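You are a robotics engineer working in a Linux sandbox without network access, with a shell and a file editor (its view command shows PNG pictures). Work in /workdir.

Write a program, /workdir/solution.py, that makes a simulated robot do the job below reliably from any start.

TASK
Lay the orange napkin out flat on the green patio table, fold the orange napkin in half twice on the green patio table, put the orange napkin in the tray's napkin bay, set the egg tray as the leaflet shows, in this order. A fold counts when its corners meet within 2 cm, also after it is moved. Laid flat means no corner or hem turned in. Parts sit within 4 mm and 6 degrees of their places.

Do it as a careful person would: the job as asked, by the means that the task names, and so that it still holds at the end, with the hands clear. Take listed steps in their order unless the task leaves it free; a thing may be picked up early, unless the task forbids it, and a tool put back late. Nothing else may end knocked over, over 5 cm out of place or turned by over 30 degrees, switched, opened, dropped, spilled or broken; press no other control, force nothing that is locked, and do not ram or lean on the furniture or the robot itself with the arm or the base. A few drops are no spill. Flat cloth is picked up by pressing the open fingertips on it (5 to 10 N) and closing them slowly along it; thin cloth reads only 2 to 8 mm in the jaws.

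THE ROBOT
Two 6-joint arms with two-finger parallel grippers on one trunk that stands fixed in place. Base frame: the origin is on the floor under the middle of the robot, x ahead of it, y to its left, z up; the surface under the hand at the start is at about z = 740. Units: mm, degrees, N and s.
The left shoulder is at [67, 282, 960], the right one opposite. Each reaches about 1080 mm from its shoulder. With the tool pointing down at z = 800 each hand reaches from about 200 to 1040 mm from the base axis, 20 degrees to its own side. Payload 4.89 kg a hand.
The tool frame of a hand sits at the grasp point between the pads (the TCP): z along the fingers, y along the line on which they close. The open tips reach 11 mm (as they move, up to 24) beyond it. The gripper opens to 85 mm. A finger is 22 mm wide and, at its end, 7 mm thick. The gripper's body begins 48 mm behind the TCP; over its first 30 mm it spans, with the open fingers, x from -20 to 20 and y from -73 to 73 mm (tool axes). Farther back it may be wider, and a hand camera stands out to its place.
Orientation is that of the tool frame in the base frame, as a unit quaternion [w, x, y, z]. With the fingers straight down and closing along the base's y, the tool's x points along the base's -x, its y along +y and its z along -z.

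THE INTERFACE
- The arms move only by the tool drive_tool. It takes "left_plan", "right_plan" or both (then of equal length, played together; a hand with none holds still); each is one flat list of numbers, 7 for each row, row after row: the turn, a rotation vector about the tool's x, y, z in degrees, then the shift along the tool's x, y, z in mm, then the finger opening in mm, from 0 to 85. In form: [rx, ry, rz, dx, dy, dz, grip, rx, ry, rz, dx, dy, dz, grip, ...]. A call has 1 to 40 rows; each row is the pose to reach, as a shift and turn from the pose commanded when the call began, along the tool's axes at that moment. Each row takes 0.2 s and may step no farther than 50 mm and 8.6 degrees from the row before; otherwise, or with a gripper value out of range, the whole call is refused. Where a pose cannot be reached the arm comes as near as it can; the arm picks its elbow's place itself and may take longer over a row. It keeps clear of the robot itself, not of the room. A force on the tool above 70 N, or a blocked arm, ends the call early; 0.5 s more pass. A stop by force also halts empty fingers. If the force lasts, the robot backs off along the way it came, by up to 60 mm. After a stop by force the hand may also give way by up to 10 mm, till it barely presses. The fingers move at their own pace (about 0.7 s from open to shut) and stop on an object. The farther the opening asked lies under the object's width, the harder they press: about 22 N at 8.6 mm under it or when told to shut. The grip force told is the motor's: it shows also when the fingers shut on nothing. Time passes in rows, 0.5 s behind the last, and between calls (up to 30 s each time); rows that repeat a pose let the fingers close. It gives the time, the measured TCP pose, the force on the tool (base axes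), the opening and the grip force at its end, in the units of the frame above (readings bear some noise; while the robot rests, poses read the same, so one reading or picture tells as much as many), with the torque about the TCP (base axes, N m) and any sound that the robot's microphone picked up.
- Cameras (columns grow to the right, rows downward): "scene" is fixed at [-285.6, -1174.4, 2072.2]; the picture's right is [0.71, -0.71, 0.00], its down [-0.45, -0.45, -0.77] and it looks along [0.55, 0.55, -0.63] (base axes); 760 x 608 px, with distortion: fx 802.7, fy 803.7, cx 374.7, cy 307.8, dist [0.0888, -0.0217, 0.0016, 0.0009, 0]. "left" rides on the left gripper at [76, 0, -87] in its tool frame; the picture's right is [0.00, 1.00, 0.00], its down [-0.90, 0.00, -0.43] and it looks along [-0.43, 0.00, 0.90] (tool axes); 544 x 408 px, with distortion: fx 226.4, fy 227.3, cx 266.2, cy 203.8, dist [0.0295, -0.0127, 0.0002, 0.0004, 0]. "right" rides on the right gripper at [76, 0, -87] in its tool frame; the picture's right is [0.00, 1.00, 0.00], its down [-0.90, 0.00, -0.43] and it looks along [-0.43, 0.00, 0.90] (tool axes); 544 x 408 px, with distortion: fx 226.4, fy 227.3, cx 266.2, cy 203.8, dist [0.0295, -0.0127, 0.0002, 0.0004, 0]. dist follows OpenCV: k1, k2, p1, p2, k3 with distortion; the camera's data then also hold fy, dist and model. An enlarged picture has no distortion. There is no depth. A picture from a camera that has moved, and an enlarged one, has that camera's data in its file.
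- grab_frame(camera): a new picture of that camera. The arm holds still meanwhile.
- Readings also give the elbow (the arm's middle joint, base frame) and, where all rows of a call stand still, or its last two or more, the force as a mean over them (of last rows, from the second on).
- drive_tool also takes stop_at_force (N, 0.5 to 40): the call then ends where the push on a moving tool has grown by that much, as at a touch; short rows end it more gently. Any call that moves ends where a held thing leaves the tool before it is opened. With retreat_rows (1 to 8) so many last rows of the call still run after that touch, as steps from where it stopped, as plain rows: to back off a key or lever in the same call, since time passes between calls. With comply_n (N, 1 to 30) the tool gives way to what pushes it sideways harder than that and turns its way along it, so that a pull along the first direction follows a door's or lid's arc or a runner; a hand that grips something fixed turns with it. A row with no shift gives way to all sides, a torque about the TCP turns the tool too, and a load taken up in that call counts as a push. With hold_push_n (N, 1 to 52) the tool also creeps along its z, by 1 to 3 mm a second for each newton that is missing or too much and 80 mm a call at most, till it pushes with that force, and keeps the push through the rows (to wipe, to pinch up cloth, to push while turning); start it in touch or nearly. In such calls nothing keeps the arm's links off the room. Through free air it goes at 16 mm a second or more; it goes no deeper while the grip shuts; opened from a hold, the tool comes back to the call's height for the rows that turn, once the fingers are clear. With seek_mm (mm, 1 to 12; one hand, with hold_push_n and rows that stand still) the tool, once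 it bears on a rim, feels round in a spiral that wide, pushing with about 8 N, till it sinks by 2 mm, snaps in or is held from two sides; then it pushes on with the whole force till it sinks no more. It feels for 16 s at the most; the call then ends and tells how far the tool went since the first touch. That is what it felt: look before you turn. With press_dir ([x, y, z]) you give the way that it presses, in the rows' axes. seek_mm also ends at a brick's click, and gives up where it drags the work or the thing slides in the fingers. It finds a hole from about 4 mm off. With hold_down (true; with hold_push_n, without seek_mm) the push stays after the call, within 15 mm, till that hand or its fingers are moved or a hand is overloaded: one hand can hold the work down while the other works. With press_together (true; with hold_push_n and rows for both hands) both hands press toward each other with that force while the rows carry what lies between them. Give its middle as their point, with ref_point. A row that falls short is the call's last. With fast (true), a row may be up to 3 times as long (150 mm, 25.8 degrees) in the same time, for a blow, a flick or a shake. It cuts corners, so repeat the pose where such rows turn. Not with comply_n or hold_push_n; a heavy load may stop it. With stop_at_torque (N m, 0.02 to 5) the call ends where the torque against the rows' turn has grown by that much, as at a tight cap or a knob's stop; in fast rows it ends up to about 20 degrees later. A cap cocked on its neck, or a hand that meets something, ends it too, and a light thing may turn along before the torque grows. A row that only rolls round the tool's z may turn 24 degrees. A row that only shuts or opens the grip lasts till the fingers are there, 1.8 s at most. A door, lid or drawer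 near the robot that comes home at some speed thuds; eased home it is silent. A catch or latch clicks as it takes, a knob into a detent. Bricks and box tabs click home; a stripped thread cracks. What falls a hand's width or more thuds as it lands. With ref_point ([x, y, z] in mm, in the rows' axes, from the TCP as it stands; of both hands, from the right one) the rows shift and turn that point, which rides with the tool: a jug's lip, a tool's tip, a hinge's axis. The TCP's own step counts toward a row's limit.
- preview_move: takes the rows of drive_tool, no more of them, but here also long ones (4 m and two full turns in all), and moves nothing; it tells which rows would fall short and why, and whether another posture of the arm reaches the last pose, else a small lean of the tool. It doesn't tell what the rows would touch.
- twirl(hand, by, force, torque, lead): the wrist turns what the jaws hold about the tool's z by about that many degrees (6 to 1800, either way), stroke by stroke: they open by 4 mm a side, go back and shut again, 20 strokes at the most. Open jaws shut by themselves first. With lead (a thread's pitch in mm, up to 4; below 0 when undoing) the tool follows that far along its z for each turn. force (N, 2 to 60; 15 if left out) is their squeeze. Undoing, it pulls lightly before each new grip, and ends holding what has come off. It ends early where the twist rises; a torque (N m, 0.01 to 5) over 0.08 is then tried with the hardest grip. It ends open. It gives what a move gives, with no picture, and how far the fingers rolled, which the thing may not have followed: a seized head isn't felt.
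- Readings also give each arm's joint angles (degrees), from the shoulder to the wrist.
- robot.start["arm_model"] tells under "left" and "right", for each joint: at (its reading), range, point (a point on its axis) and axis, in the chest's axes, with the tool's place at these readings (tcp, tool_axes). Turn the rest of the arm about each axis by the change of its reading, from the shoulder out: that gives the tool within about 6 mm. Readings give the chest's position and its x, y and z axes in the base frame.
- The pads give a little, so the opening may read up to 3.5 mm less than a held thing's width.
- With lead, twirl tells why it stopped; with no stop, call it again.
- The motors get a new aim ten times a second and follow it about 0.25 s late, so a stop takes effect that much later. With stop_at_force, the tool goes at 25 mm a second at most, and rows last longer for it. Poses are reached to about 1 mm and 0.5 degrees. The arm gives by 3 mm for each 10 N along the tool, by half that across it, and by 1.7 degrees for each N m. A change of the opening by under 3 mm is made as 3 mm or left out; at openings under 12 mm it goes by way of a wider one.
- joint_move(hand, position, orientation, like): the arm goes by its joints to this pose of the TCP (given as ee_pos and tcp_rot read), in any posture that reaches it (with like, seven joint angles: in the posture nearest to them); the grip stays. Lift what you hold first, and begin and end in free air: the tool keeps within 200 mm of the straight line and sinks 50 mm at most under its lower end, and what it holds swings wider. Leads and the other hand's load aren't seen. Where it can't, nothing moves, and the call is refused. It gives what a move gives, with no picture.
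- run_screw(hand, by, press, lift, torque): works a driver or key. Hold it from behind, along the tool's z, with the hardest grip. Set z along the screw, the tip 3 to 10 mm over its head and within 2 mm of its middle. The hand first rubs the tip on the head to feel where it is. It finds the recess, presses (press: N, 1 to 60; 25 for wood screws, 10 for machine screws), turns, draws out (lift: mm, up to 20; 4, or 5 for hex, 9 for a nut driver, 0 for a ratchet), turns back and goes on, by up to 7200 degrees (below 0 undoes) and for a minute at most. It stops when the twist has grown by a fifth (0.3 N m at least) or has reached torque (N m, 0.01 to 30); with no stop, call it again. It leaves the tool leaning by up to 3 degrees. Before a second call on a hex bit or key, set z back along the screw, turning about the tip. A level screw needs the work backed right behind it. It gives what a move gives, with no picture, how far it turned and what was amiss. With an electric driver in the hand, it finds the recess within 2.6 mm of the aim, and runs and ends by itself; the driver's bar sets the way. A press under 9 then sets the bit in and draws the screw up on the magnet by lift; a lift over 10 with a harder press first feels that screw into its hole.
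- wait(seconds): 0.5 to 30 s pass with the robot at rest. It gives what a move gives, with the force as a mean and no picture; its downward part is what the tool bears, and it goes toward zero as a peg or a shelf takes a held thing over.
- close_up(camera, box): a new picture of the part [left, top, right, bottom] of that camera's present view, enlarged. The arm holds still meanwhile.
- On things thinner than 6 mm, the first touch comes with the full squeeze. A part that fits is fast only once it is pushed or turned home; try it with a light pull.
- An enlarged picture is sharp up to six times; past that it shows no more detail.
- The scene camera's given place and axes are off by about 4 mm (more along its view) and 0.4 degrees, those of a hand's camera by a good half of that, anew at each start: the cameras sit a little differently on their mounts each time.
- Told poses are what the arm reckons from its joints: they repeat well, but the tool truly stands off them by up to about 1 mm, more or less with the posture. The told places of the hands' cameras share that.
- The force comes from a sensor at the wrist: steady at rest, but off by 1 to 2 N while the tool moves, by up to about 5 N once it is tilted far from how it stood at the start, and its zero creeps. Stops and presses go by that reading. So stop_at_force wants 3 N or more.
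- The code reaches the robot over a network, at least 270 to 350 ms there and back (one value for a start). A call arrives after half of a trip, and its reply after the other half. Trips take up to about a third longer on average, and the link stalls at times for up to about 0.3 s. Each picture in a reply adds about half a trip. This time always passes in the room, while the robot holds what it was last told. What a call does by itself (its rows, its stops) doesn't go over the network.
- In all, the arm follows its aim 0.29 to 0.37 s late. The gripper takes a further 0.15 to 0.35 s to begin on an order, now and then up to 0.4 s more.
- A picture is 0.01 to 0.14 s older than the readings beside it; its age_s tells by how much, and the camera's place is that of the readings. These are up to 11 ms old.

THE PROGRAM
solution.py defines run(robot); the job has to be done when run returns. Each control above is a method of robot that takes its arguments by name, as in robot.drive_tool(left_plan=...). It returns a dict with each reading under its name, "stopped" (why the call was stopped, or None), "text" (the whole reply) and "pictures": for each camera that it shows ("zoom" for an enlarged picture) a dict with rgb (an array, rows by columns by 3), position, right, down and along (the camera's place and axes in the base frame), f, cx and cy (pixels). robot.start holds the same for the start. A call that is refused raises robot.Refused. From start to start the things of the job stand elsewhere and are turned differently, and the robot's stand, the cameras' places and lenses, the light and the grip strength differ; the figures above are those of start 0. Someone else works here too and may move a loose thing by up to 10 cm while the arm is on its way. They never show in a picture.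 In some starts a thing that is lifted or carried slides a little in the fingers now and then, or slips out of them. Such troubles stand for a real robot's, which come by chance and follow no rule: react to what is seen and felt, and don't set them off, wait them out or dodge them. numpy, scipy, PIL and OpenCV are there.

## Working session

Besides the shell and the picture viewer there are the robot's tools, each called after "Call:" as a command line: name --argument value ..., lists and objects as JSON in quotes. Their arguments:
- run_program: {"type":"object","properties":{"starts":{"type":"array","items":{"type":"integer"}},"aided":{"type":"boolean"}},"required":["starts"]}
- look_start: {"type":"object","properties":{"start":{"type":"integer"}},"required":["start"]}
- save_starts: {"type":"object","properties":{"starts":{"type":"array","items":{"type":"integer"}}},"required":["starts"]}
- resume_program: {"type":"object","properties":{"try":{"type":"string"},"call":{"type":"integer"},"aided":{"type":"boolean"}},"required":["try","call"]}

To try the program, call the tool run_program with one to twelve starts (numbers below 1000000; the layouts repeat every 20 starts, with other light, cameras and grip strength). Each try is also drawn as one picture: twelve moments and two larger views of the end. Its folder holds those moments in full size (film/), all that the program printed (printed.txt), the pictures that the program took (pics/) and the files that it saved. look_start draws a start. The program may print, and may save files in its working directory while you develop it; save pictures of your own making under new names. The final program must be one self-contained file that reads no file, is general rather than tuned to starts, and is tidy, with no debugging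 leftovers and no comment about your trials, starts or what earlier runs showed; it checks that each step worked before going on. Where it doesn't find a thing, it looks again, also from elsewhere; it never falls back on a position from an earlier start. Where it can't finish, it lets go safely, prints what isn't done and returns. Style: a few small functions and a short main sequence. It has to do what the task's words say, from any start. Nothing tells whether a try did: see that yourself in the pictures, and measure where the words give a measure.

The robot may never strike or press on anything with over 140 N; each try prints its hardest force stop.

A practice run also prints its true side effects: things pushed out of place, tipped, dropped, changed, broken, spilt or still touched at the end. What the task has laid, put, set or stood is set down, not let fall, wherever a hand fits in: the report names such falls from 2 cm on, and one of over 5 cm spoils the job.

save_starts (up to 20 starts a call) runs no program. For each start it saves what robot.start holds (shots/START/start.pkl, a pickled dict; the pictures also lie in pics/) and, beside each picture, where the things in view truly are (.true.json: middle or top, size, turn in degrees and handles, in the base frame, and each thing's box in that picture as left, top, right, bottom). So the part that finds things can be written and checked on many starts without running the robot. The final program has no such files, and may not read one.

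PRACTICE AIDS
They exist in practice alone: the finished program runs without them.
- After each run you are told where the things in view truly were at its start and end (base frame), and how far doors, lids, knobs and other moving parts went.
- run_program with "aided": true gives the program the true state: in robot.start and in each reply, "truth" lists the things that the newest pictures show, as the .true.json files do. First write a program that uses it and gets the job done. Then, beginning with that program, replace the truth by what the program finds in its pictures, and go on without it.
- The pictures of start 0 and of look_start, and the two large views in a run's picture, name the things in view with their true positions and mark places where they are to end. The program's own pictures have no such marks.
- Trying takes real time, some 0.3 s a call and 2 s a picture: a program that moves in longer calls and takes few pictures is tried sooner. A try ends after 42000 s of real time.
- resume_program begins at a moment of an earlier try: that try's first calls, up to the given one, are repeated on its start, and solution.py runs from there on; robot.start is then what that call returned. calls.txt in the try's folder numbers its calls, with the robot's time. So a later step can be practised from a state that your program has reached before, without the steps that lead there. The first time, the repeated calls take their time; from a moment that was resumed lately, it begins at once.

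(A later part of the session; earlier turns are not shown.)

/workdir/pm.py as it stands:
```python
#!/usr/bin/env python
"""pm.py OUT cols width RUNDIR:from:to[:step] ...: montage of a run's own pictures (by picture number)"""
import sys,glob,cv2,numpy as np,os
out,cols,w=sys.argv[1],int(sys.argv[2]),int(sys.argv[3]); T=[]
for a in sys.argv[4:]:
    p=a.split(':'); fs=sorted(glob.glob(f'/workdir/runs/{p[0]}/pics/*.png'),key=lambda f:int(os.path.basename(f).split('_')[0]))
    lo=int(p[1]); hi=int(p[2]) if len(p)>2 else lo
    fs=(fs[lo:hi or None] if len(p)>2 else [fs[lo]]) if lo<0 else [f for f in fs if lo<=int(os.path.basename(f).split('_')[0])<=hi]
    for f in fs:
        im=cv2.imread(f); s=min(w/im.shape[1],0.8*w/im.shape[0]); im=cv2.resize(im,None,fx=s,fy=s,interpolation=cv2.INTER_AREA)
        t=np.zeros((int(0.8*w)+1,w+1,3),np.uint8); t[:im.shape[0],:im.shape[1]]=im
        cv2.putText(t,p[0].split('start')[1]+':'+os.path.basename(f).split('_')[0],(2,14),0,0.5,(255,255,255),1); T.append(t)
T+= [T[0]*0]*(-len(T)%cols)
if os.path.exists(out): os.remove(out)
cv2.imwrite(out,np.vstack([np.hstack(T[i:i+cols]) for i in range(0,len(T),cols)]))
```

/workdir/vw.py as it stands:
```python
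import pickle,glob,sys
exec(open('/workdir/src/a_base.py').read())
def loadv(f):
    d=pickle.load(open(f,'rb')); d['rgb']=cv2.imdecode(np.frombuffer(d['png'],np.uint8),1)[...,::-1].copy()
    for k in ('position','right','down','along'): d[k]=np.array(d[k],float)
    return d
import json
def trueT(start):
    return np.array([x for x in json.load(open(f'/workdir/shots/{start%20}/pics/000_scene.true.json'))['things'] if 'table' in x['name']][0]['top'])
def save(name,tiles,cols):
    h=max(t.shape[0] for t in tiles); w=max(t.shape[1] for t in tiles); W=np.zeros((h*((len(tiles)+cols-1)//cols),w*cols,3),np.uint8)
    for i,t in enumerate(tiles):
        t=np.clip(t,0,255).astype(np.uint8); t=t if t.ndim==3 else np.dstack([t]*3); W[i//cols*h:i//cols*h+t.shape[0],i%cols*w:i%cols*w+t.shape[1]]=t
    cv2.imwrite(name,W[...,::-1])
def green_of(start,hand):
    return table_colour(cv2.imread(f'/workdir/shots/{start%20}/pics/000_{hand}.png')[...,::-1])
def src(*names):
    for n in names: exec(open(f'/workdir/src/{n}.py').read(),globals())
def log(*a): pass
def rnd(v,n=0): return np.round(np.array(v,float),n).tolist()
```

Call:
run_program --starts '[168,169,170,171,172,173,174,175,176,177,178,179]'

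```text
start 168: the program ran to its end; ended at 1123 s after 423 calls; force stops 0; side effects: none; picture: runs/062_start168/film.png
truly, at the start (base frame, mm): orange napkin middle [702.0, 106.0, 760.0], its own corners [[666.0, 139.0, 741.0], [618.0, 57.0, 742.0], [776.0, 69.0, 741.0], [788.0, 202.0, 741.0]], 27% lying open; green patio table top [780.0, 120.0, 740.0], turned -90.0 degrees; tray's napkin bay top [699.0, 458.0, 746.0], turned -90.0 degrees; egg cup middle [637.0, -420.0, 762.0], turned -152.0 degrees; boiled egg middle [573.0, -244.0, 768.0], turned -92.0 degrees; egg cup middle [583.0, -129.0, 762.0], turned 8.0 degrees; boiled egg middle [611.0, -42.0, 768.0], turned 0.0 degrees; salt pot middle [499.0, -23.0, 767.0], turned -25.0 degrees; pepper pot middle [479.0, -130.0, 767.0], turned -6.0 degrees; honey pot middle [512.0, -296.0, 762.0], turned -95.0 degrees; honey pot lid middle [831.0, -302.0, 756.0], turned -8.0 degrees; egg tray middle [638.0, 458.0, 753.0], turned -90.0 degrees
truly, at the end (base frame, mm): orange napkin middle [705.0, 459.0, 749.0], its own corners [[625.0, 383.0, 747.0], [632.0, 380.0, 752.0], [638.0, 385.0, 748.0], [632.0, 384.0, 747.0]], 27% lying open; green patio table top [780.0, 120.0, 740.0], turned -90.0 degrees; tray's napkin bay top [699.0, 458.0, 746.0], turned -90.0 degrees; egg cup middle [566.0, 389.0, 768.0], turned -106.0 degrees; boiled egg middle [566.0, 527.0, 808.0], turned -53.0 degrees; egg cup middle [566.0, 527.0, 768.0], turned -8.0 degrees; boiled egg middle [566.0, 389.0, 808.0], turned -15.0 degrees; salt pot middle [505.0, 498.0, 773.0], turned -40.0 degrees; pepper pot middle [503.0, 418.0, 773.0], turned -7.0 degrees; honey pot middle [560.0, 458.0, 768.0], turned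 -5.0 degrees; honey pot lid middle [560.0, 457.0, 799.0], turned 81.0 degrees; divider board middle [585.0, -613.0, 776.0], turned -90.0 degrees; egg tray middle [638.0, 458.0, 753.0], turned -90.0 degrees; cane plate middle [498.0, -660.0, 757.0], turned -90.0 degrees; grooved shelf board middle [635.0, -660.0, 776.0], turned -90.0 degrees; divider board middle [585.0, -707.0, 776.0], turned -90.0 degrees

start 169: the program ran to its end; ended at 1141 s after 426 calls; force stops 0; side effects: none; picture: runs/062_start169/film.png
truly, at the start (base frame, mm): orange napkin middle [802.0, 105.0, 759.0], its own corners [[771.0, 142.0, 741.0], [744.0, 42.0, 741.0], [854.0, 83.0, 745.0], [826.0, 196.0, 741.0]], 23% lying open; green patio table top [830.0, 70.0, 740.0], turned -90.0 degrees; tray's napkin bay top [749.0, 408.0, 746.0], turned -90.0 degrees; egg cup middle [595.0, -169.0, 762.0], turned -101.0 degrees; boiled egg middle [743.0, -139.0, 768.0], turned 28.0 degrees; egg cup middle [819.0, -340.0, 762.0], turned 116.0 degrees; boiled egg middle [562.0, -243.0, 768.0], turned 174.0 degrees; salt pot middle [582.0, -77.0, 767.0], turned -130.0 degrees; pepper pot middle [867.0, -211.0, 767.0], turned -84.0 degrees; honey pot middle [763.0, -425.0, 762.0], turned -169.0 degrees; honey pot lid middle [692.0, -275.0, 756.0], turned -159.0 degrees; egg tray middle [688.0, 408.0, 753.0], turned -90.0 degrees
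truly, at the end (base frame, mm): orange napkin middle [750.0, 408.0, 749.0], its own corners [[675.0, 332.0, 747.0], [680.0, 329.0, 747.0], [681.0, 329.0, 751.0], [675.0, 337.0, 748.0]], 26% lying open; green patio table top [830.0, 70.0, 740.0], turned -90.0 degrees; tray's napkin bay top [749.0, 408.0, 746.0], turned -90.0 degrees; egg cup middle [617.0, 338.0, 768.0], turned -135.0 degrees; boiled egg middle [617.0, 338.0, 808.0], turned 29.0 degrees; egg cup middle [616.0, 476.0, 768.0], turned -168.0 degrees; boiled egg middle [616.0, 476.0, 808.0], turned 175.0 degrees; salt pot middle [554.0, 447.0, 773.0], turned -175.0 degrees; pepper pot middle [554.0, 368.0, 773.0], turned -84.0 degrees; honey pot middle [611.0, 407.0, 768.0], turned -79.0 degrees; honey pot lid middle [612.0, 406.0, 799.0], turned -40.0 degrees; divider board middle [635.0, -663.0, 776.0], turned -90.0 degrees; egg tray middle [688.0, 408.0, 753.0], turned -90.0 degrees; cane plate middle [548.0, -710.0, 757.0], turned -90.0 degrees; grooved shelf board middle [685.0, -710.0, 776.0], turned -90.0 degrees; divider board middle [635.0, -757.0, 776.0], turned -90.0 degrees

start 170: the program ran to its end; ended at 928 s after 355 calls; force stops 0; side effects: none; picture: runs/062_start170/film.png
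truly, at the start (base frame, mm): orange napkin middle [737.0, 188.0, 760.0], its own corners [[707.0, 221.0, 741.0], [647.0, 138.0, 746.0], [801.0, 136.0, 741.0], [855.0, 250.0, 741.0]], 27% lying open; green patio table top [830.0, 120.0, 740.0], turned -90.0 degrees; tray's napkin bay top [749.0, 458.0, 746.0], turned -90.0 degrees; egg cup middle [663.0, -272.0, 762.0], turned 178.0 degrees; boiled egg middle [717.0, -127.0, 768.0], turned -30.0 degrees; egg cup middle [828.0, -41.0, 762.0], turned -64.0 degrees; boiled egg middle [569.0, -36.0, 768.0], turned -64.0 degrees; salt pot middle [700.0, -61.0, 767.0], turned 33.0 degrees; pepper pot middle [586.0, -136.0, 767.0], turned 97.0 degrees; honey pot middle [918.0, -87.0, 762.0], turned -10.0 degrees; honey pot lid middle [602.0, -399.0, 756.0], turned -1.0 degrees; egg tray middle [688.0, 458.0, 753.0], turned -90.0 degrees; leaflet middle [1072.0, -182.0, 873.0], turned -92.0 degrees; divider board middle [635.0, -613.0, 776.0], turned -90.0 degrees
truly, at the end (base frame, mm): orange napkin middle [750.0, 454.0, 749.0], its own corners [[669.0, 386.0, 751.0], [673.0, 382.0, 753.0], [675.0, 383.0, 750.0], [672.0, 383.0, 751.0]], 26% lying open; green patio table top [830.0, 120.0, 740.0], turned -90.0 degrees; tray's napkin bay top [749.0, 458.0, 746.0], turned -90.0 degrees; egg cup middle [616.0, 388.0, 768.0], turned 165.0 degrees; boiled egg middle [616.0, 527.0, 808.0], turned 0.0 degrees; egg cup middle [616.0, 527.0, 768.0], turned 12.0 degrees; boiled egg middle [616.0, 388.0, 808.0], turned -64.0 degrees; salt pot middle [554.0, 498.0, 773.0], turned 33.0 degrees; pepper pot middle [553.0, 418.0, 773.0], turned 110.0 degrees; honey pot middle [610.0, 458.0, 768.0], turned 81.0 degrees; honey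 pot lid middle [610.0, 458.0, 799.0], turned 88.0 degrees; divider board middle [635.0, -613.0, 776.0], turned -90.0 degrees; cane plate middle [548.0, -660.0, 757.0], turned -90.0 degrees; egg tray middle [688.0, 458.0, 753.0], turned -90.0 degrees; divider board middle [635.0, -707.0, 776.0], turned -90.0 degrees; grooved shelf board middle [685.0, -660.0, 776.0], turned -90.0 degrees

start 171: the program ran to its end; ended at 898 s after 344 calls; force stops 0; side effects: none; picture: runs/062_start171/film.png
truly, at the start (base frame, mm): orange napkin middle [614.0, 145.0, 758.0], its own corners [[578.0, 171.0, 741.0], [535.0, 85.0, 741.0], [713.0, 121.0, 741.0], [654.0, 255.0, 743.0]], 22% lying open; green patio table top [680.0, 70.0, 740.0], turned -90.0 degrees; tray's napkin bay top [599.0, 408.0, 746.0], turned -90.0 degrees; egg cup middle [400.0, -439.0, 762.0], turned -160.0 degrees; boiled egg middle [626.0, -81.0, 768.0], turned -18.0 degrees; egg cup middle [552.0, -403.0, 762.0], turned 151.0 degrees; boiled egg middle [596.0, -262.0, 768.0], turned -19.0 degrees; salt pot middle [396.0, -318.0, 767.0], turned 178.0 degrees; pepper pot middle [645.0, -345.0, 767.0], turned -6.0 degrees; honey pot middle [434.0, -221.0, 762.0], turned 94.0 degrees; honey pot lid middle [723.0, -441.0, 756.0], turned -70.0 degrees; leaflet middle [874.0, -112.0, 873.0], turned -86.0 degrees; egg tray middle [538.0, 408.0, 753.0], turned -90.0 degrees
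truly, at the end (base frame, mm): orange napkin middle [600.0, 414.0, 749.0], its own corners [[525.0, 336.0, 749.0], [525.0, 344.0, 750.0], [524.0, 343.0, 751.0], [524.0, 337.0, 748.0]], 26% lying open; green patio table top [680.0, 70.0, 740.0], turned -90.0 degrees; tray's napkin bay top [599.0, 408.0, 746.0], turned -90.0 degrees; egg cup middle [467.0, 340.0, 768.0], turned -162.0 degrees; boiled egg middle [467.0, 340.0, 808.0], turned 12.0 degrees; egg cup middle [467.0, 476.0, 768.0], turned 150.0 degrees; boiled egg middle [467.0, 476.0, 808.0], turned -19.0 degrees; salt pot middle [404.0, 448.0, 773.0], turned 177.0 degrees; pepper pot middle [403.0, 368.0, 773.0], turned 71.0 degrees; honey pot middle [460.0, 408.0, 768.0], turned -178.0 degrees; honey pot lid middle [461.0, 409.0, 799.0], turned 19.0 degrees; egg tray middle [538.0, 408.0, 753.0], turned -90.0 degrees; divider board middle [485.0, -663.0, 776.0], turned -90.0 degrees; grooved shelf board middle [535.0, -710.0, 776.0], turned -90.0 degrees; cane plate middle [398.0, -710.0, 757.0], turned -90.0 degrees; plain shelf board middle [585.0, -710.0, 776.0], turned -90.0 degrees

start 172: the program ran to its end; ended at 1926 s after 675 calls; force stops 0; side effects: none; picture: runs/062_start172/film.png
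truly, at the start (base frame, mm): orange napkin middle [708.0, 123.0, 759.0], its own corners [[668.0, 151.0, 741.0], [614.0, 88.0, 747.0], [788.0, 81.0, 743.0], [813.0, 217.0, 741.0]], 28% lying open; green patio table top [830.0, 70.0, 740.0], turned -90.0 degrees; tray's napkin bay top [749.0, 408.0, 746.0], turned -90.0 degrees; egg cup middle [883.0, -248.0, 762.0], turned -86.0 degrees; boiled egg middle [693.0, -463.0, 768.0], turned -44.0 degrees; egg cup middle [876.0, -95.0, 762.0], turned 163.0 degrees; boiled egg middle [759.0, -76.0, 768.0], turned -84.0 degrees; salt pot middle [610.0, -71.0, 767.0], turned 27.0 degrees; pepper pot middle [656.0, -297.0, 767.0], turned -106.0 degrees; honey pot middle [582.0, -277.0, 762.0], turned -54.0 degrees; honey pot lid middle [834.0, -365.0, 756.0], turned -165.0 degrees; egg tray middle [688.0, 408.0, 753.0], turned -90.0 degrees
truly, at the end (base frame, mm): orange napkin middle [756.0, 409.0, 750.0], its own corners [[678.0, 336.0, 757.0], [681.0, 334.0, 753.0], [707.0, 338.0, 755.0], [684.0, 342.0, 753.0]], 26% lying open; green patio table top [830.0, 70.0, 740.0], turned -90.0 degrees; tray's napkin bay top [749.0, 408.0, 746.0], turned -90.0 degrees; egg cup middle [616.0, 476.0, 768.0], turned -73.0 degrees; boiled egg middle [616.0, 339.0, 808.0], turned -57.0 degrees; egg cup middle [616.0, 339.0, 768.0], turned 145.0 degrees; boiled egg middle [616.0, 476.0, 808.0], turned 137.0 degrees; salt pot middle [555.0, 448.0, 773.0], turned 42.0 degrees; pepper pot middle [555.0, 369.0, 773.0], turned -105.0 degrees; honey pot middle [611.0, 407.0, 768.0], turned 22.0 degrees; honey pot lid middle [612.0, 408.0, 799.0], turned -21.0 degrees; divider board middle [635.0, -663.0, 776.0], turned -90.0 degrees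; egg tray middle [688.0, 408.0, 753.0], turned -90.0 degrees; cane plate middle [548.0, -710.0, 757.0], turned -90.0 degrees; grooved shelf board middle [685.0, -710.0, 776.0], turned -90.0 degrees; divider board middle [635.0, -757.0, 776.0], turned -90.0 degrees

start 173: the program ran to its end; ended at 1102 s after 402 calls; force stops 0; side effects: none; picture: runs/062_start173/film.png
truly, at the start (base frame, mm): orange napkin middle [619.0, -37.0, 760.0], its own corners [[587.0, 0.0, 741.0], [530.0, -61.0, 741.0], [699.0, -73.0, 751.0], [718.0, 34.0, 751.0]], 23% lying open; green patio table top [730.0, -80.0, 740.0], turned -90.0 degrees; tray's napkin bay top [649.0, 258.0, 746.0], turned -90.0 degrees; egg cup middle [728.0, -580.0, 762.0], turned -74.0 degrees; boiled egg middle [793.0, -311.0, 768.0], turned -133.0 degrees; egg cup middle [782.0, -493.0, 762.0], turned 68.0 degrees; boiled egg middle [644.0, -397.0, 768.0], turned 132.0 degrees; salt pot middle [688.0, -221.0, 767.0], turned 74.0 degrees; pepper pot middle [509.0, -591.0, 767.0], turned 98.0 degrees; honey pot middle [551.0, -443.0, 762.0], turned -13.0 degrees; honey pot lid middle [643.0, -483.0, 756.0], turned 18.0 degrees; egg tray middle [588.0, 258.0, 753.0], turned -90.0 degrees
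truly, at the end (base frame, mm): orange napkin middle [650.0, 260.0, 749.0], its own corners [[575.0, 186.0, 747.0], [572.0, 194.0, 758.0], [577.0, 183.0, 752.0], [577.0, 186.0, 747.0]], 26% lying open; green patio table top [730.0, -80.0, 740.0], turned -90.0 degrees; tray's napkin bay top [649.0, 258.0, 746.0], turned -90.0 degrees; egg cup middle [516.0, 189.0, 768.0], turned -75.0 degrees; boiled egg middle [516.0, 189.0, 808.0], turned -104.0 degrees; egg cup middle [516.0, 327.0, 768.0], turned 52.0 degrees; boiled egg middle [516.0, 327.0, 808.0], turned 117.0 degrees; salt pot middle [453.0, 298.0, 773.0], turned 104.0 degrees; pepper pot middle [455.0, 218.0, 773.0], turned 98.0 degrees; honey pot middle [511.0, 260.0, 768.0], turned 77.0 degrees; honey pot lid middle [510.0, 261.0, 799.0], turned 93.0 degrees; egg tray middle [588.0, 258.0, 753.0], turned -90.0 degrees

start 174: the program ran to its end; ended at 1031 s after 391 calls; force stops 0; side effects: none; picture: runs/062_start174/film.png
truly, at the start (base frame, mm): orange napkin middle [737.0, 74.0, 760.0], its own corners [[698.0, 83.0, 741.0], [657.0, 7.0, 747.0], [838.0, 45.0, 741.0], [806.0, 183.0, 741.0]], 28% lying open; green patio table top [830.0, 20.0, 740.0], turned -90.0 degrees; tray's napkin bay top [749.0, 358.0, 746.0], turned -90.0 degrees; egg cup middle [723.0, -135.0, 762.0], turned -6.0 degrees; boiled egg middle [852.0, -178.0, 768.0], turned 89.0 degrees; egg cup middle [554.0, -434.0, 762.0], turned -126.0 degrees; boiled egg middle [741.0, -309.0, 768.0], turned 41.0 degrees; salt pot middle [588.0, -156.0, 767.0], turned 65.0 degrees; pepper pot middle [720.0, -238.0, 767.0], turned -15.0 degrees; honey pot middle [548.0, -303.0, 762.0], turned 158.0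 degrees; honey pot lid middle [625.0, -225.0, 756.0], turned 52.0 degrees; egg tray middle [688.0, 358.0, 753.0], turned -90.0 degrees
truly, at the end (base frame, mm): orange napkin middle [750.0, 359.0, 749.0], its own corners [[672.0, 285.0, 751.0], [676.0, 280.0, 750.0], [677.0, 285.0, 749.0], [678.0, 284.0, 748.0]], 27% lying open; green patio table top [830.0, 20.0, 740.0], turned -90.0 degrees; tray's napkin bay top [749.0, 358.0, 746.0], turned -90.0 degrees; egg cup middle [617.0, 428.0, 768.0], turned -6.0 degrees; boiled egg middle [616.0, 290.0, 808.0], turned 44.0 degrees; egg cup middle [616.0, 290.0, 768.0], turned -127.0 degrees; boiled egg middle [617.0, 428.0, 808.0], turned 25.0 degrees; salt pot middle [553.0, 399.0, 773.0], turned 65.0 degrees; pepper pot middle [554.0, 319.0, 773.0], turned -15.0 degrees; honey pot middle [610.0, 358.0, 768.0], turned -113.0 degrees; honey pot lid middle [609.0, 359.0, 799.0], turned 111.0 degrees; egg tray middle [688.0, 358.0, 753.0], turned -90.0 degrees; divider board middle [635.0, -713.0, 776.0], turned -90.0 degrees; cane plate middle [548.0, -760.0, 757.0], turned -90.0 degrees

start 175: the program ran to its end; ended at 1745 s after 640 calls; force stops 0; side effects: none; picture: runs/062_start175/film.png
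truly, at the start (base frame, mm): orange napkin middle [666.0, -14.0, 760.0], its own corners [[644.0, 20.0, 741.0], [566.0, -40.0, 744.0], [734.0, -106.0, 741.0], [784.0, 14.0, 742.0]], 25% lying open; green patio table top [780.0, -30.0, 740.0], turned -90.0 degrees; tray's napkin bay top [699.0, 308.0, 746.0], turned -90.0 degrees; egg cup middle [696.0, -450.0, 762.0], turned 39.0 degrees; boiled egg middle [486.0, -310.0, 768.0], turned 83.0 degrees; egg cup middle [501.0, -234.0, 762.0], turned -178.0 degrees; boiled egg middle [818.0, -223.0, 768.0], turned -53.0 degrees; salt pot middle [560.0, -578.0, 767.0], turned 150.0 degrees; pepper pot middle [469.0, -105.0, 767.0], turned 42.0 degrees; honey pot middle [558.0, -463.0, 762.0], turned 177.0 degrees; honey pot lid middle [830.0, -358.0, 756.0], turned 78.0 degrees; egg tray middle [638.0, 308.0, 753.0], turned -90.0 degrees
truly, at the end (base frame, mm): orange napkin middle [693.0, 311.0, 749.0], its own corners [[614.0, 239.0, 747.0], [617.0, 240.0, 750.0], [621.0, 232.0, 754.0], [618.0, 238.0, 754.0]], 26% lying open; green patio table top [780.0, -30.0, 740.0], turned -90.0 degrees; tray's napkin bay top [699.0, 308.0, 746.0], turned -90.0 degrees; egg cup middle [567.0, 239.0, 768.0], turned 24.0 degrees; boiled egg middle [566.0, 377.0, 808.0], turned 98.0 degrees; egg cup middle [566.0, 377.0, 768.0], turned 136.0 degrees; boiled egg middle [567.0, 240.0, 808.0], turned -52.0 degrees; salt pot middle [505.0, 348.0, 773.0], turned -145.0 degrees; pepper pot middle [504.0, 268.0, 773.0], turned 50.0 degrees; honey pot middle [561.0, 307.0, 768.0], turned -93.0 degrees; honey pot lid middle [561.0, 307.0, 799.0], turned 168.0 degrees; egg tray middle [638.0, 308.0, 753.0], turned -90.0 degrees;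 divider board middle [585.0, -763.0, 776.0], turned -90.0 degrees

start 176: the program ran to its end; ended at 954 s after 365 calls; force stops 0; side effects: none; picture: runs/062_start176/film.png
truly, at the start (base frame, mm): orange napkin middle [597.0, 110.0, 758.0], its own corners [[560.0, 148.0, 741.0], [507.0, 48.0, 741.0], [670.0, 57.0, 746.0], [714.0, 188.0, 741.0]], 31% lying open; green patio table top [730.0, 70.0, 740.0], turned -90.0 degrees; tray's napkin bay top [649.0, 408.0, 746.0], turned -90.0 degrees; egg cup middle [634.0, -77.0, 762.0], turned -1.0 degrees; boiled egg middle [643.0, -198.0, 768.0], turned -36.0 degrees; egg cup middle [617.0, -427.0, 762.0], turned -66.0 degrees; boiled egg middle [760.0, -286.0, 768.0], turned 59.0 degrees; salt pot middle [769.0, -25.0, 767.0], turned -33.0 degrees; pepper pot middle [567.0, -213.0, 767.0], turned -30.0 degrees; honey pot middle [720.0, -388.0, 762.0], turned -10.0 degrees; honey pot lid middle [574.0, -296.0, 756.0], turned 158.0 degrees; egg tray middle [588.0, 408.0, 753.0], turned -90.0 degrees
truly, at the end (base frame, mm): orange napkin middle [643.0, 407.0, 749.0], its own corners [[564.0, 337.0, 752.0], [573.0, 334.0, 753.0], [572.0, 333.0, 751.0], [568.0, 331.0, 753.0]], 27% lying open; green patio table top [730.0, 70.0, 740.0], turned -90.0 degrees; tray's napkin bay top [649.0, 408.0, 746.0], turned -90.0 degrees; egg cup middle [517.0, 476.0, 768.0], turned -1.0 degrees; boiled egg middle [517.0, 476.0, 808.0], turned -35.0 degrees; egg cup middle [516.0, 339.0, 768.0], turned -67.0 degrees; boiled egg middle [516.0, 339.0, 808.0], turned 57.0 degrees; salt pot middle [454.0, 447.0, 773.0], turned -34.0 degrees; pepper pot middle [454.0, 367.0, 773.0], turned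 -31.0 degrees; honey pot middle [510.0, 407.0, 768.0], turned 82.0 degrees; honey pot lid middle [510.0, 406.0, 799.0], turned -67.0 degrees; egg tray middle [588.0, 408.0, 753.0], turned -90.0 degrees; divider board middle [535.0, -663.0, 776.0], turned -90.0 degrees; cane plate middle [448.0, -710.0, 757.0], turned -90.0 degrees; grooved shelf board middle [585.0, -710.0, 776.0], turned -90.0 degrees; divider board middle [535.0, -757.0, 776.0], turned -90.0 degrees

start 177: the program ran to its end; ended at 1282 s after 502 calls; force stops 0; side effects: none; picture: runs/062_start177/film.png
truly, at the start (base frame, mm): orange napkin middle [636.0, 153.0, 759.0], its own corners [[610.0, 189.0, 741.0], [553.0, 126.0, 741.0], [717.0, 112.0, 741.0], [755.0, 203.0, 741.0]], 25% lying open; green patio table top [780.0, 120.0, 740.0], turned -90.0 degrees; tray's napkin bay top [699.0, 458.0, 746.0], turned -90.0 degrees; egg cup middle [626.0, -105.0, 762.0], turned -50.0 degrees; boiled egg middle [821.0, -56.0, 768.0], turned -176.0 degrees; egg cup middle [648.0, -284.0, 762.0], turned 166.0 degrees; boiled egg middle [663.0, -30.0, 768.0], turned -175.0 degrees; salt pot middle [571.0, -293.0, 767.0], turned 39.0 degrees; pepper pot middle [831.0, -165.0, 767.0], turned 12.0 degrees; honey pot middle [518.0, -84.0, 762.0], turned 71.0 degrees; honey pot lid middle [612.0, -194.0, 756.0], turned -117.0 degrees; egg tray middle [638.0, 458.0, 753.0], turned -90.0 degrees; leaflet middle [994.0, -210.0, 873.0], turned -96.0 degrees
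truly, at the end (base frame, mm): orange napkin middle [704.0, 461.0, 749.0], its own corners [[625.0, 387.0, 748.0], [631.0, 386.0, 747.0], [625.0, 393.0, 751.0], [621.0, 392.0, 750.0]], 26% lying open; green patio table top [780.0, 120.0, 740.0], turned -90.0 degrees; tray's napkin bay top [699.0, 458.0, 746.0], turned -90.0 degrees; egg cup middle [566.0, 528.0, 768.0], turned -95.0 degrees; boiled egg middle [566.0, 528.0, 808.0], turned -177.0 degrees; egg cup middle [566.0, 389.0, 768.0], turned 165.0 degrees; boiled egg middle [566.0, 389.0, 808.0], turned 24.0 degrees; salt pot middle [503.0, 498.0, 773.0], turned -140.0 degrees; pepper pot middle [504.0, 418.0, 773.0], turned 13.0 degrees; honey pot middle [560.0, 458.0, 768.0], turned 175.0 degrees; honey pot lid middle [560.0, 458.0, 799.0], turned -27.0 degrees; divider board middle [585.0, -613.0, 776.0], turned -90.0 degrees; egg tray middle [638.0, 458.0, 753.0], turned -90.0 degrees; cane plate middle [498.0, -660.0, 757.0], turned -90.0 degrees; grooved shelf board middle [635.0, -660.0, 776.0], turned -90.0 degrees; divider board middle [585.0, -707.0, 776.0], turned -90.0 degrees

start 178: the program ran to its end; ended at 1001 s after 396 calls; force stops 0; side effects: none; picture: runs/062_start178/film.png
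truly, at the start (base frame, mm): orange napkin middle [631.0, 76.0, 759.0], its own corners [[610.0, 116.0, 741.0], [546.0, 49.0, 741.0], [708.0, 30.0, 743.0], [696.0, 176.0, 741.0]], 27% lying open; green patio table top [680.0, 70.0, 740.0], turned -90.0 degrees; tray's napkin bay top [599.0, 408.0, 746.0], turned -90.0 degrees; egg cup middle [511.0, -463.0, 762.0], turned -79.0 degrees; boiled egg middle [597.0, -164.0, 768.0], turned 131.0 degrees; egg cup middle [521.0, -70.0, 762.0], turned 59.0 degrees; boiled egg middle [440.0, -297.0, 768.0], turned -179.0 degrees; salt pot middle [429.0, -227.0, 767.0], turned -73.0 degrees; pepper pot middle [410.0, -83.0, 767.0], turned -147.0 degrees; honey pot middle [651.0, -404.0, 762.0], turned 31.0 degrees; honey pot lid middle [531.0, -272.0, 756.0], turned 28.0 degrees; egg tray middle [538.0, 408.0, 753.0], turned -90.0 degrees; leaflet middle [872.0, -226.0, 873.0], turned -87.0 degrees
truly, at the end (base frame, mm): orange napkin middle [597.0, 413.0, 749.0], its own corners [[515.0, 344.0, 753.0], [522.0, 341.0, 755.0], [522.0, 341.0, 752.0], [519.0, 345.0, 753.0]], 27% lying open; green patio table top [680.0, 70.0, 740.0], turned -90.0 degrees; tray's napkin bay top [599.0, 408.0, 746.0], turned -90.0 degrees; egg cup middle [465.0, 339.0, 768.0], turned -35.0 degrees; boiled egg middle [465.0, 339.0, 808.0], turned 132.0 degrees; egg cup middle [466.0, 476.0, 768.0], turned 69.0 degrees; salt pot middle [403.0, 447.0, 773.0], turned -74.0 degrees; pepper pot middle [404.0, 367.0, 773.0], turned -133.0 degrees; honey pot middle [461.0, 407.0, 768.0], turned 121.0 degrees; honey pot lid middle [461.0, 407.0, 799.0], turned 119.0 degrees; egg tray middle [538.0, 408.0, 753.0], turned -90.0 degrees; divider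 board middle [485.0, -663.0, 776.0], turned -90.0 degrees; grooved shelf board middle [535.0, -710.0, 776.0], turned -90.0 degrees; cane plate middle [398.0, -710.0, 757.0], turned -90.0 degrees; plain shelf board middle [585.0, -710.0, 776.0], turned -90.0 degrees; divider board middle [485.0, -757.0, 776.0], turned -90.0 degrees

start 179: the program ran to its end; ended at 1053 s after 397 calls; force stops 0; side effects: none; picture: runs/062_start179/film.png
truly, at the start (base frame, mm): orange napkin middle [598.0, 4.0, 758.0], its own corners [[576.0, 34.0, 741.0], [526.0, -36.0, 741.0], [689.0, -49.0, 741.0], [653.0, 80.0, 749.0]], 20% lying open; green patio table top [730.0, -30.0, 740.0], turned -90.0 degrees; tray's napkin bay top [649.0, 308.0, 746.0], turned -90.0 degrees; egg cup middle [470.0, -184.0, 762.0], turned -168.0 degrees; boiled egg middle [697.0, -178.0, 768.0], turned 21.0 degrees; egg cup middle [601.0, -314.0, 762.0], turned 21.0 degrees; boiled egg middle [754.0, -525.0, 768.0], turned 169.0 degrees; salt pot middle [524.0, -315.0, 767.0], turned 41.0 degrees; pepper pot middle [605.0, -225.0, 767.0], turned 113.0 degrees; honey pot middle [784.0, -333.0, 762.0], turned -180.0 degrees; honey pot lid middle [450.0, -368.0, 756.0], turned 95.0 degrees; egg tray middle [588.0, 308.0, 753.0], turned -90.0 degrees; leaflet middle [941.0, -218.0, 873.0], turned -96.0 degrees
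truly, at the end (base frame, mm): orange napkin middle [655.0, 309.0, 749.0], its own corners [[578.0, 232.0, 751.0], [585.0, 232.0, 747.0], [574.0, 243.0, 750.0], [575.0, 238.0, 750.0]], 27% lying open; green patio table top [730.0, -30.0, 740.0], turned -90.0 degrees; tray's napkin bay top [649.0, 308.0, 746.0], turned -90.0 degrees; egg cup middle [517.0, 239.0, 768.0], turned -167.0 degrees; boiled egg middle [517.0, 377.0, 808.0], turned 65.0 degrees; egg cup middle [517.0, 377.0, 768.0], turned 6.0 degrees; boiled egg middle [517.0, 239.0, 808.0], turned 169.0 degrees; salt pot middle [453.0, 348.0, 773.0], turned 56.0 degrees; pepper pot middle [455.0, 267.0, 773.0], turned 23.0 degrees; honey pot middle [510.0, 308.0, 768.0], turned -89.0 degrees; honey pot lid middle [510.0, 309.0, 799.0], turned -175.0 degrees; egg tray middle [588.0, 308.0, 753.0], turned -90.0 degrees; divider board middle [535.0, -763.0, 776.0], turned -90.0 degrees
```

```bash
cd /workdir && cmp solution.py sol_062.py && python - <<E
import numpy as np,itertools
C={168:[[625,383,747],[632,380,752],[638,385,748],[632,384,747]],169:[[675,332,747],[680,329,747],[681,329,751],[675,337,748]],170:[[669,386,751],[673,382,753],[675,383,750],[672,383,751]],171:[[525,336,749],[525,344,750],[524,343,751],[524,337,748]],172:[[678,336,757],[681,334,753],[707,338,755],[684,342,753]],173:[[575,186,747],[572,194,758],[577,183,752],[577,186,747]],174:[[672,285,751],[676,280,750],[677,285,749],[678,284,748]],175:[[614,239,747],[617,240,750],[621,232,754],[618,238,754]],176:[[564,337,752],[573,334,753],[572,333,751],[568,331,753]],177:[[625,387,748],[631,386,747],[625,393,751],[621,392,750]],178:[[515,344,753],[522,341,755],[522,341,752],[519,345,753]],179:[[578,232,751],[585,232,747],[574,243,750],[575,238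,750]]}
for k,c in C.items():
    c=np.array(c,float); print(k, round(max(np.linalg.norm(a-b) for a,b in itertools.combinations(c,2)),1))
E
cat runs/062_*/printed.txt; rm -f v/a.png v/b.png; ./un.py -m runs/062_start*
```

```text
168 13.2
169 10.4
170 6.8
171 8.1
172 29.1
173 14.5
174 6.8
175 12.1
176 9.5
177 12.0
178 7.9
179 15.8
168 .... 177:F9 192:F-5 e 212:H-5 e 232:Q-6 e 251:B-6  | close views 48 
169 ... 155:F4 171:F3 182:F3 198:F1 213:F0 225:F-2 e 244:H-6 e 264:Q-6 e 283:B-6  | close views 43 
170 . 133:F3 149:F-3 e 170:H-4 e 191:Q-5 e 210:B-5  | close views 43 
171 . 83:F99 100:F99 107:F0 e 129:H-6 e 150:Q-4 e 170:B-6  | close views 41 
172 .... 162:F12 177:F11 184:F11 200:F9 215:F8 222:F-2 e 242:H4 .... 348:F4 363:F-2 e 382:H0 e 401:Q0 e 419:B99 457:F8 471:F0 478:F-3 e 497:H-2 e 515:Q-5 e 533:B-6  | close views 44 
173 .. 117:F99 133:F99 145:F1 161:F0 177:F1 184:F-5 e 204:H-3 ee 232:Q-6 e 251:B-6  | close views 40 
174 .. 143:F15 150:F22 166:F2 182:F-5 e 202:H-4 e 222:Q-3 e 241:B-6  | close views 43 
175 ... 132:F2 148:F2 160:F4 176:F3 191:F-5 e 212:H-3 e 232:Q3 266:F10 281:F12 296:F6 311:F2 326:F-2 eeeeee 390:F9 404:F1 419:F2 434:F-4 e 453:H-6 e 472:Q-5 e 490:B-6  | close views 44 
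176 . 106:F5 123:F-5 e 144:H-5 e 165:Q-5 e 184:B-6  | close views 43 
177 . 118:F17 155:F13 161:F17 177:F20 213:F3 224:F2 239:F9 254:F-3 e 274:H-5 e 294:Q-6 e 312:B-6  | close views 49 
178 . 105:F3 122:F-4 e 143:H0 e 165:Q-5 e 184:B-6  | close views 50 
179 .. 128:F-1 144:F2 151:F2 167:F5 183:F-5 e 203:H-6 ee 232:Q-6 e 251:B-6  | close views 41 
```

View /workdir/v/a.png

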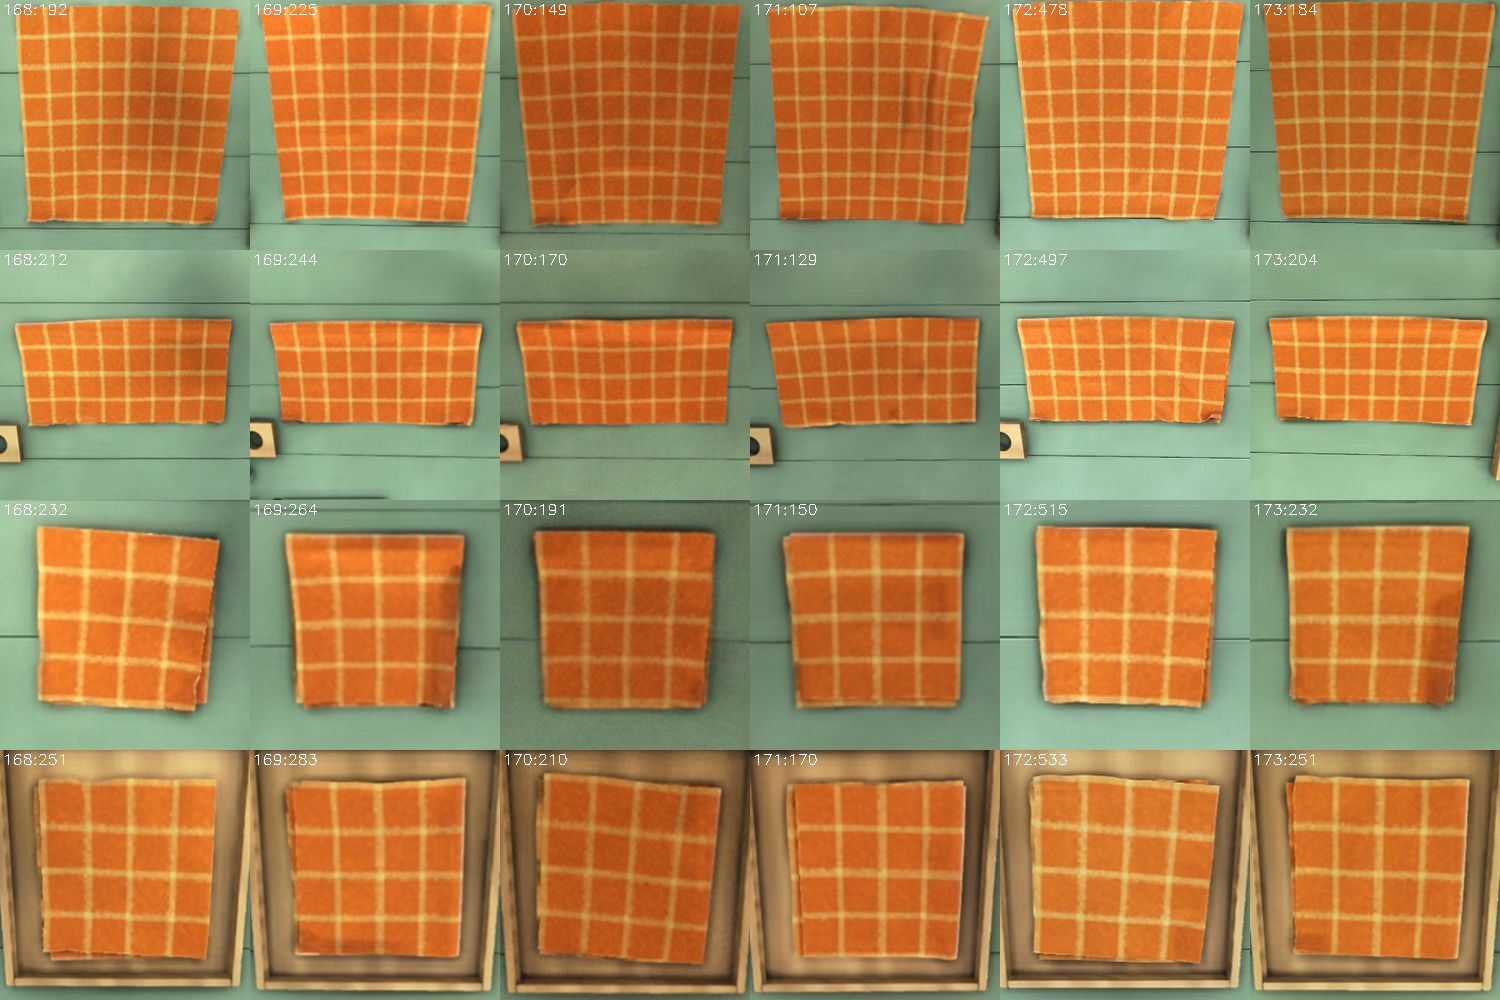

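View /workdir/v/b.png

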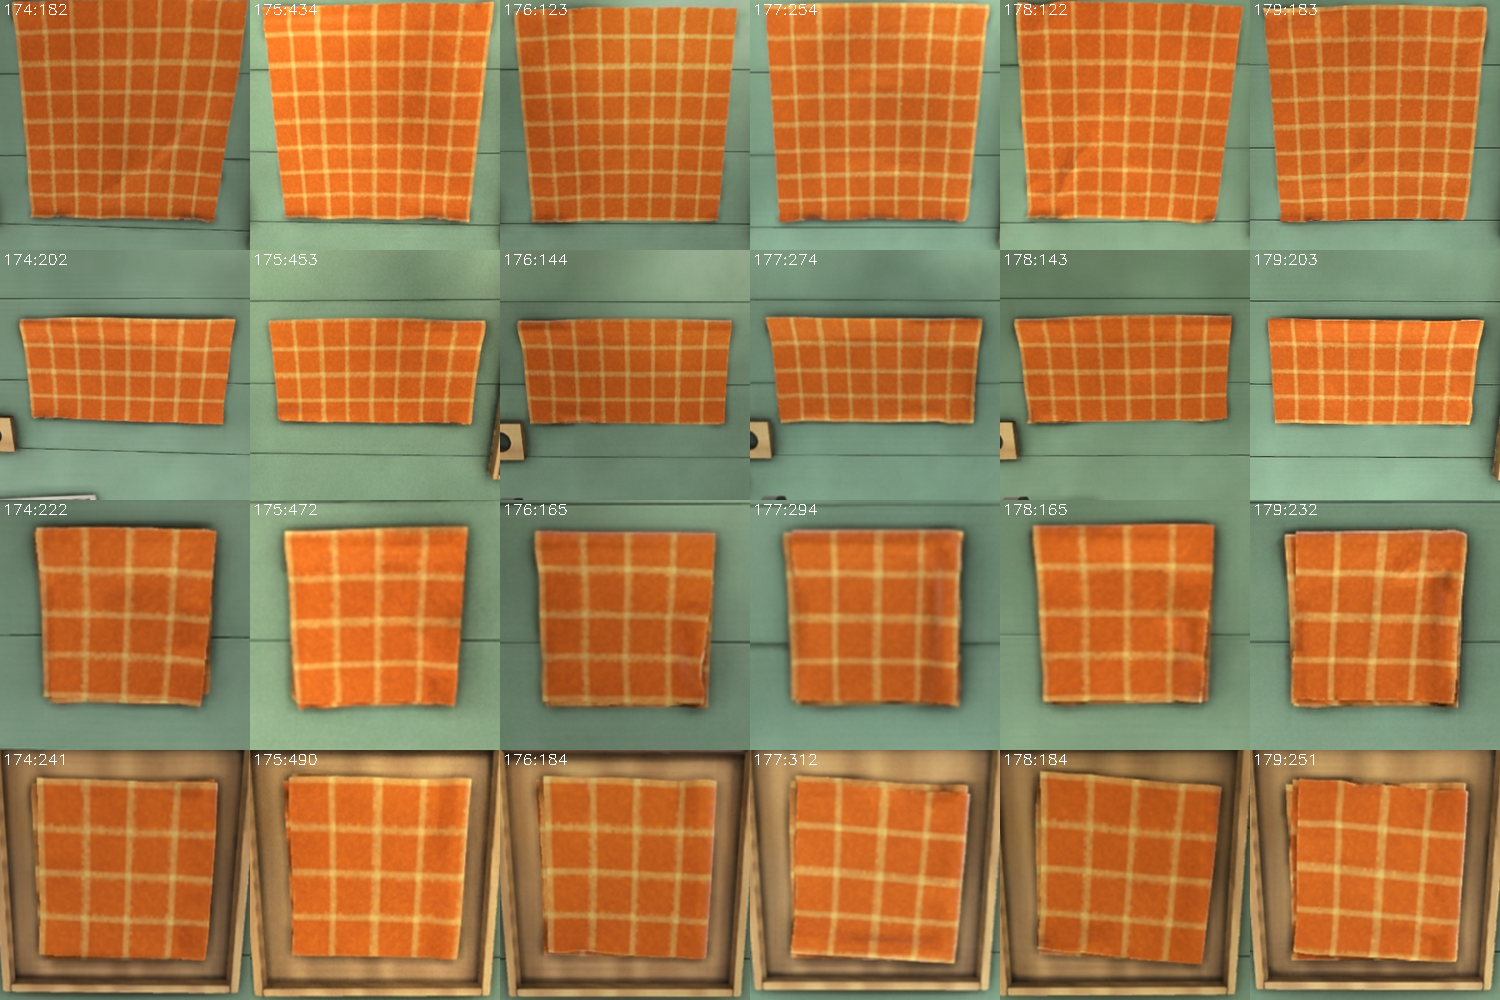

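```bash
cd /workdir && cmp solution.py sol_062.py && echo same && ls runs | grep 062 && ./pm.py v/a.png 7 220 062_start178:-30:-10 && cp v/a.png v/b.png && ./fz.py runs/062_start*
```

```text
same
062_start168
062_start169
062_start170
062_start171
062_start172
062_start173
062_start174
062_start175
062_start176
062_start177
062_start178
062_start179
168 192 size [317.0, 316.0] area 0.98 dent 4.2 at [154.0, -109.0] blunt [5.7, 3.5, 3.0, 5.2] short [[-0.0, 0.0], [-3.0, -3.0], [-2.0, 2.0], [2.0, -2.0]]
169 225 size [318.0, 317.0] area 0.985 dent 7.0 at [151.0, -7.0] blunt [2.0, 3.0, 1.5, 3.1] short [[-4.0, -2.0], [-1.0, 3.0], [1.0, -5.0], [1.0, 3.0]]
170 149 size [322.0, 317.0] area 0.996 dent 5.1 at [156.0, -19.0] blunt [3.5, 0.3, 1.4, 3.0] short [[1.0, 3.0], [-3.0, -1.0], [-1.0, 2.0], [2.0, -3.0]]
171 107 size [317.0, 310.0] area 0.957 dent 7.1 at [-57.0, 148.0] blunt [5.3, 4.7, 1.0, 2.8] short [[3.0, -3.0], [7.0, 1.0], [-5.0, -2.0], [-5.0, 1.0]]
172 478 size [323.0, 320.0] area 1.017 dent 3.8 at [157.0, 45.0] blunt [5.1, 3.6, 1.4, 5.3] short [[-1.0, 4.0], [-2.0, -0.0], [1.0, 3.0], [-0.0, -1.0]]
173 184 size [319.0, 320.0] area 0.997 dent 3.5 at [156.0, -40.0] blunt [1.5, 3.4, 4.8, 1.0] short [[-3.0, -2.0], [-1.0, 5.0], [1.0, -2.0], [0.0, 3.0]]
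174 182 size [319.0, 320.0] area 0.999 dent 4.0 at [154.0, 121.0] blunt [2.4, 1.5, 2.1, 1.0] short [[-1.0, 5.0], [-2.0, -3.0], [1.0, 2.0], [1.0, -1.0]]
175 434 size [318.0, 320.0] area 0.998 dent 5.8 at [153.0, 102.0] blunt [2.2, 1.4, 1.4, 1.4] short [[-4.0, -3.0], [-2.0, 2.0], [-1.0, -2.0], [1.0, 2.0]]
176 123 size [317.0, 315.0] area 0.986 dent 4.2 at [154.0, 1.0] blunt [3.6, 1.5, 1.1, 3.7] short [[-0.0, 3.0], [-3.0, -2.0], [-1.0, 1.0], [2.0, -2.0]]
177 254 size [319.0, 315.0] area 0.984 dent 6.0 at [152.0, 19.0] blunt [0.3, 3.6, 1.4, 5.0] short [[1.0, -4.0], [4.0, 2.0], [-4.0, -2.0], [-4.0, 1.0]]
178 122 size [320.0, 320.0] area 1.001 dent 4.3 at [156.0, -38.0] blunt [3.8, 1.6, 1.4, 6.5] short [[0.0, 3.0], [-2.0, -1.0], [-3.0, 3.0], [3.0, -3.0]]
179 183 size [320.0, 317.0] area 0.995 dent 4.3 at [154.0, 34.0] blunt [1.4, 3.6, 2.2, 4.5] short [[5.0, -4.0], [4.0, 3.0], [-4.0, -2.0], [-4.0, 2.0]]
```

View /workdir/v/b.png

```text
The path /workdir/v/b.png does not exist. Please provide a valid path.
```

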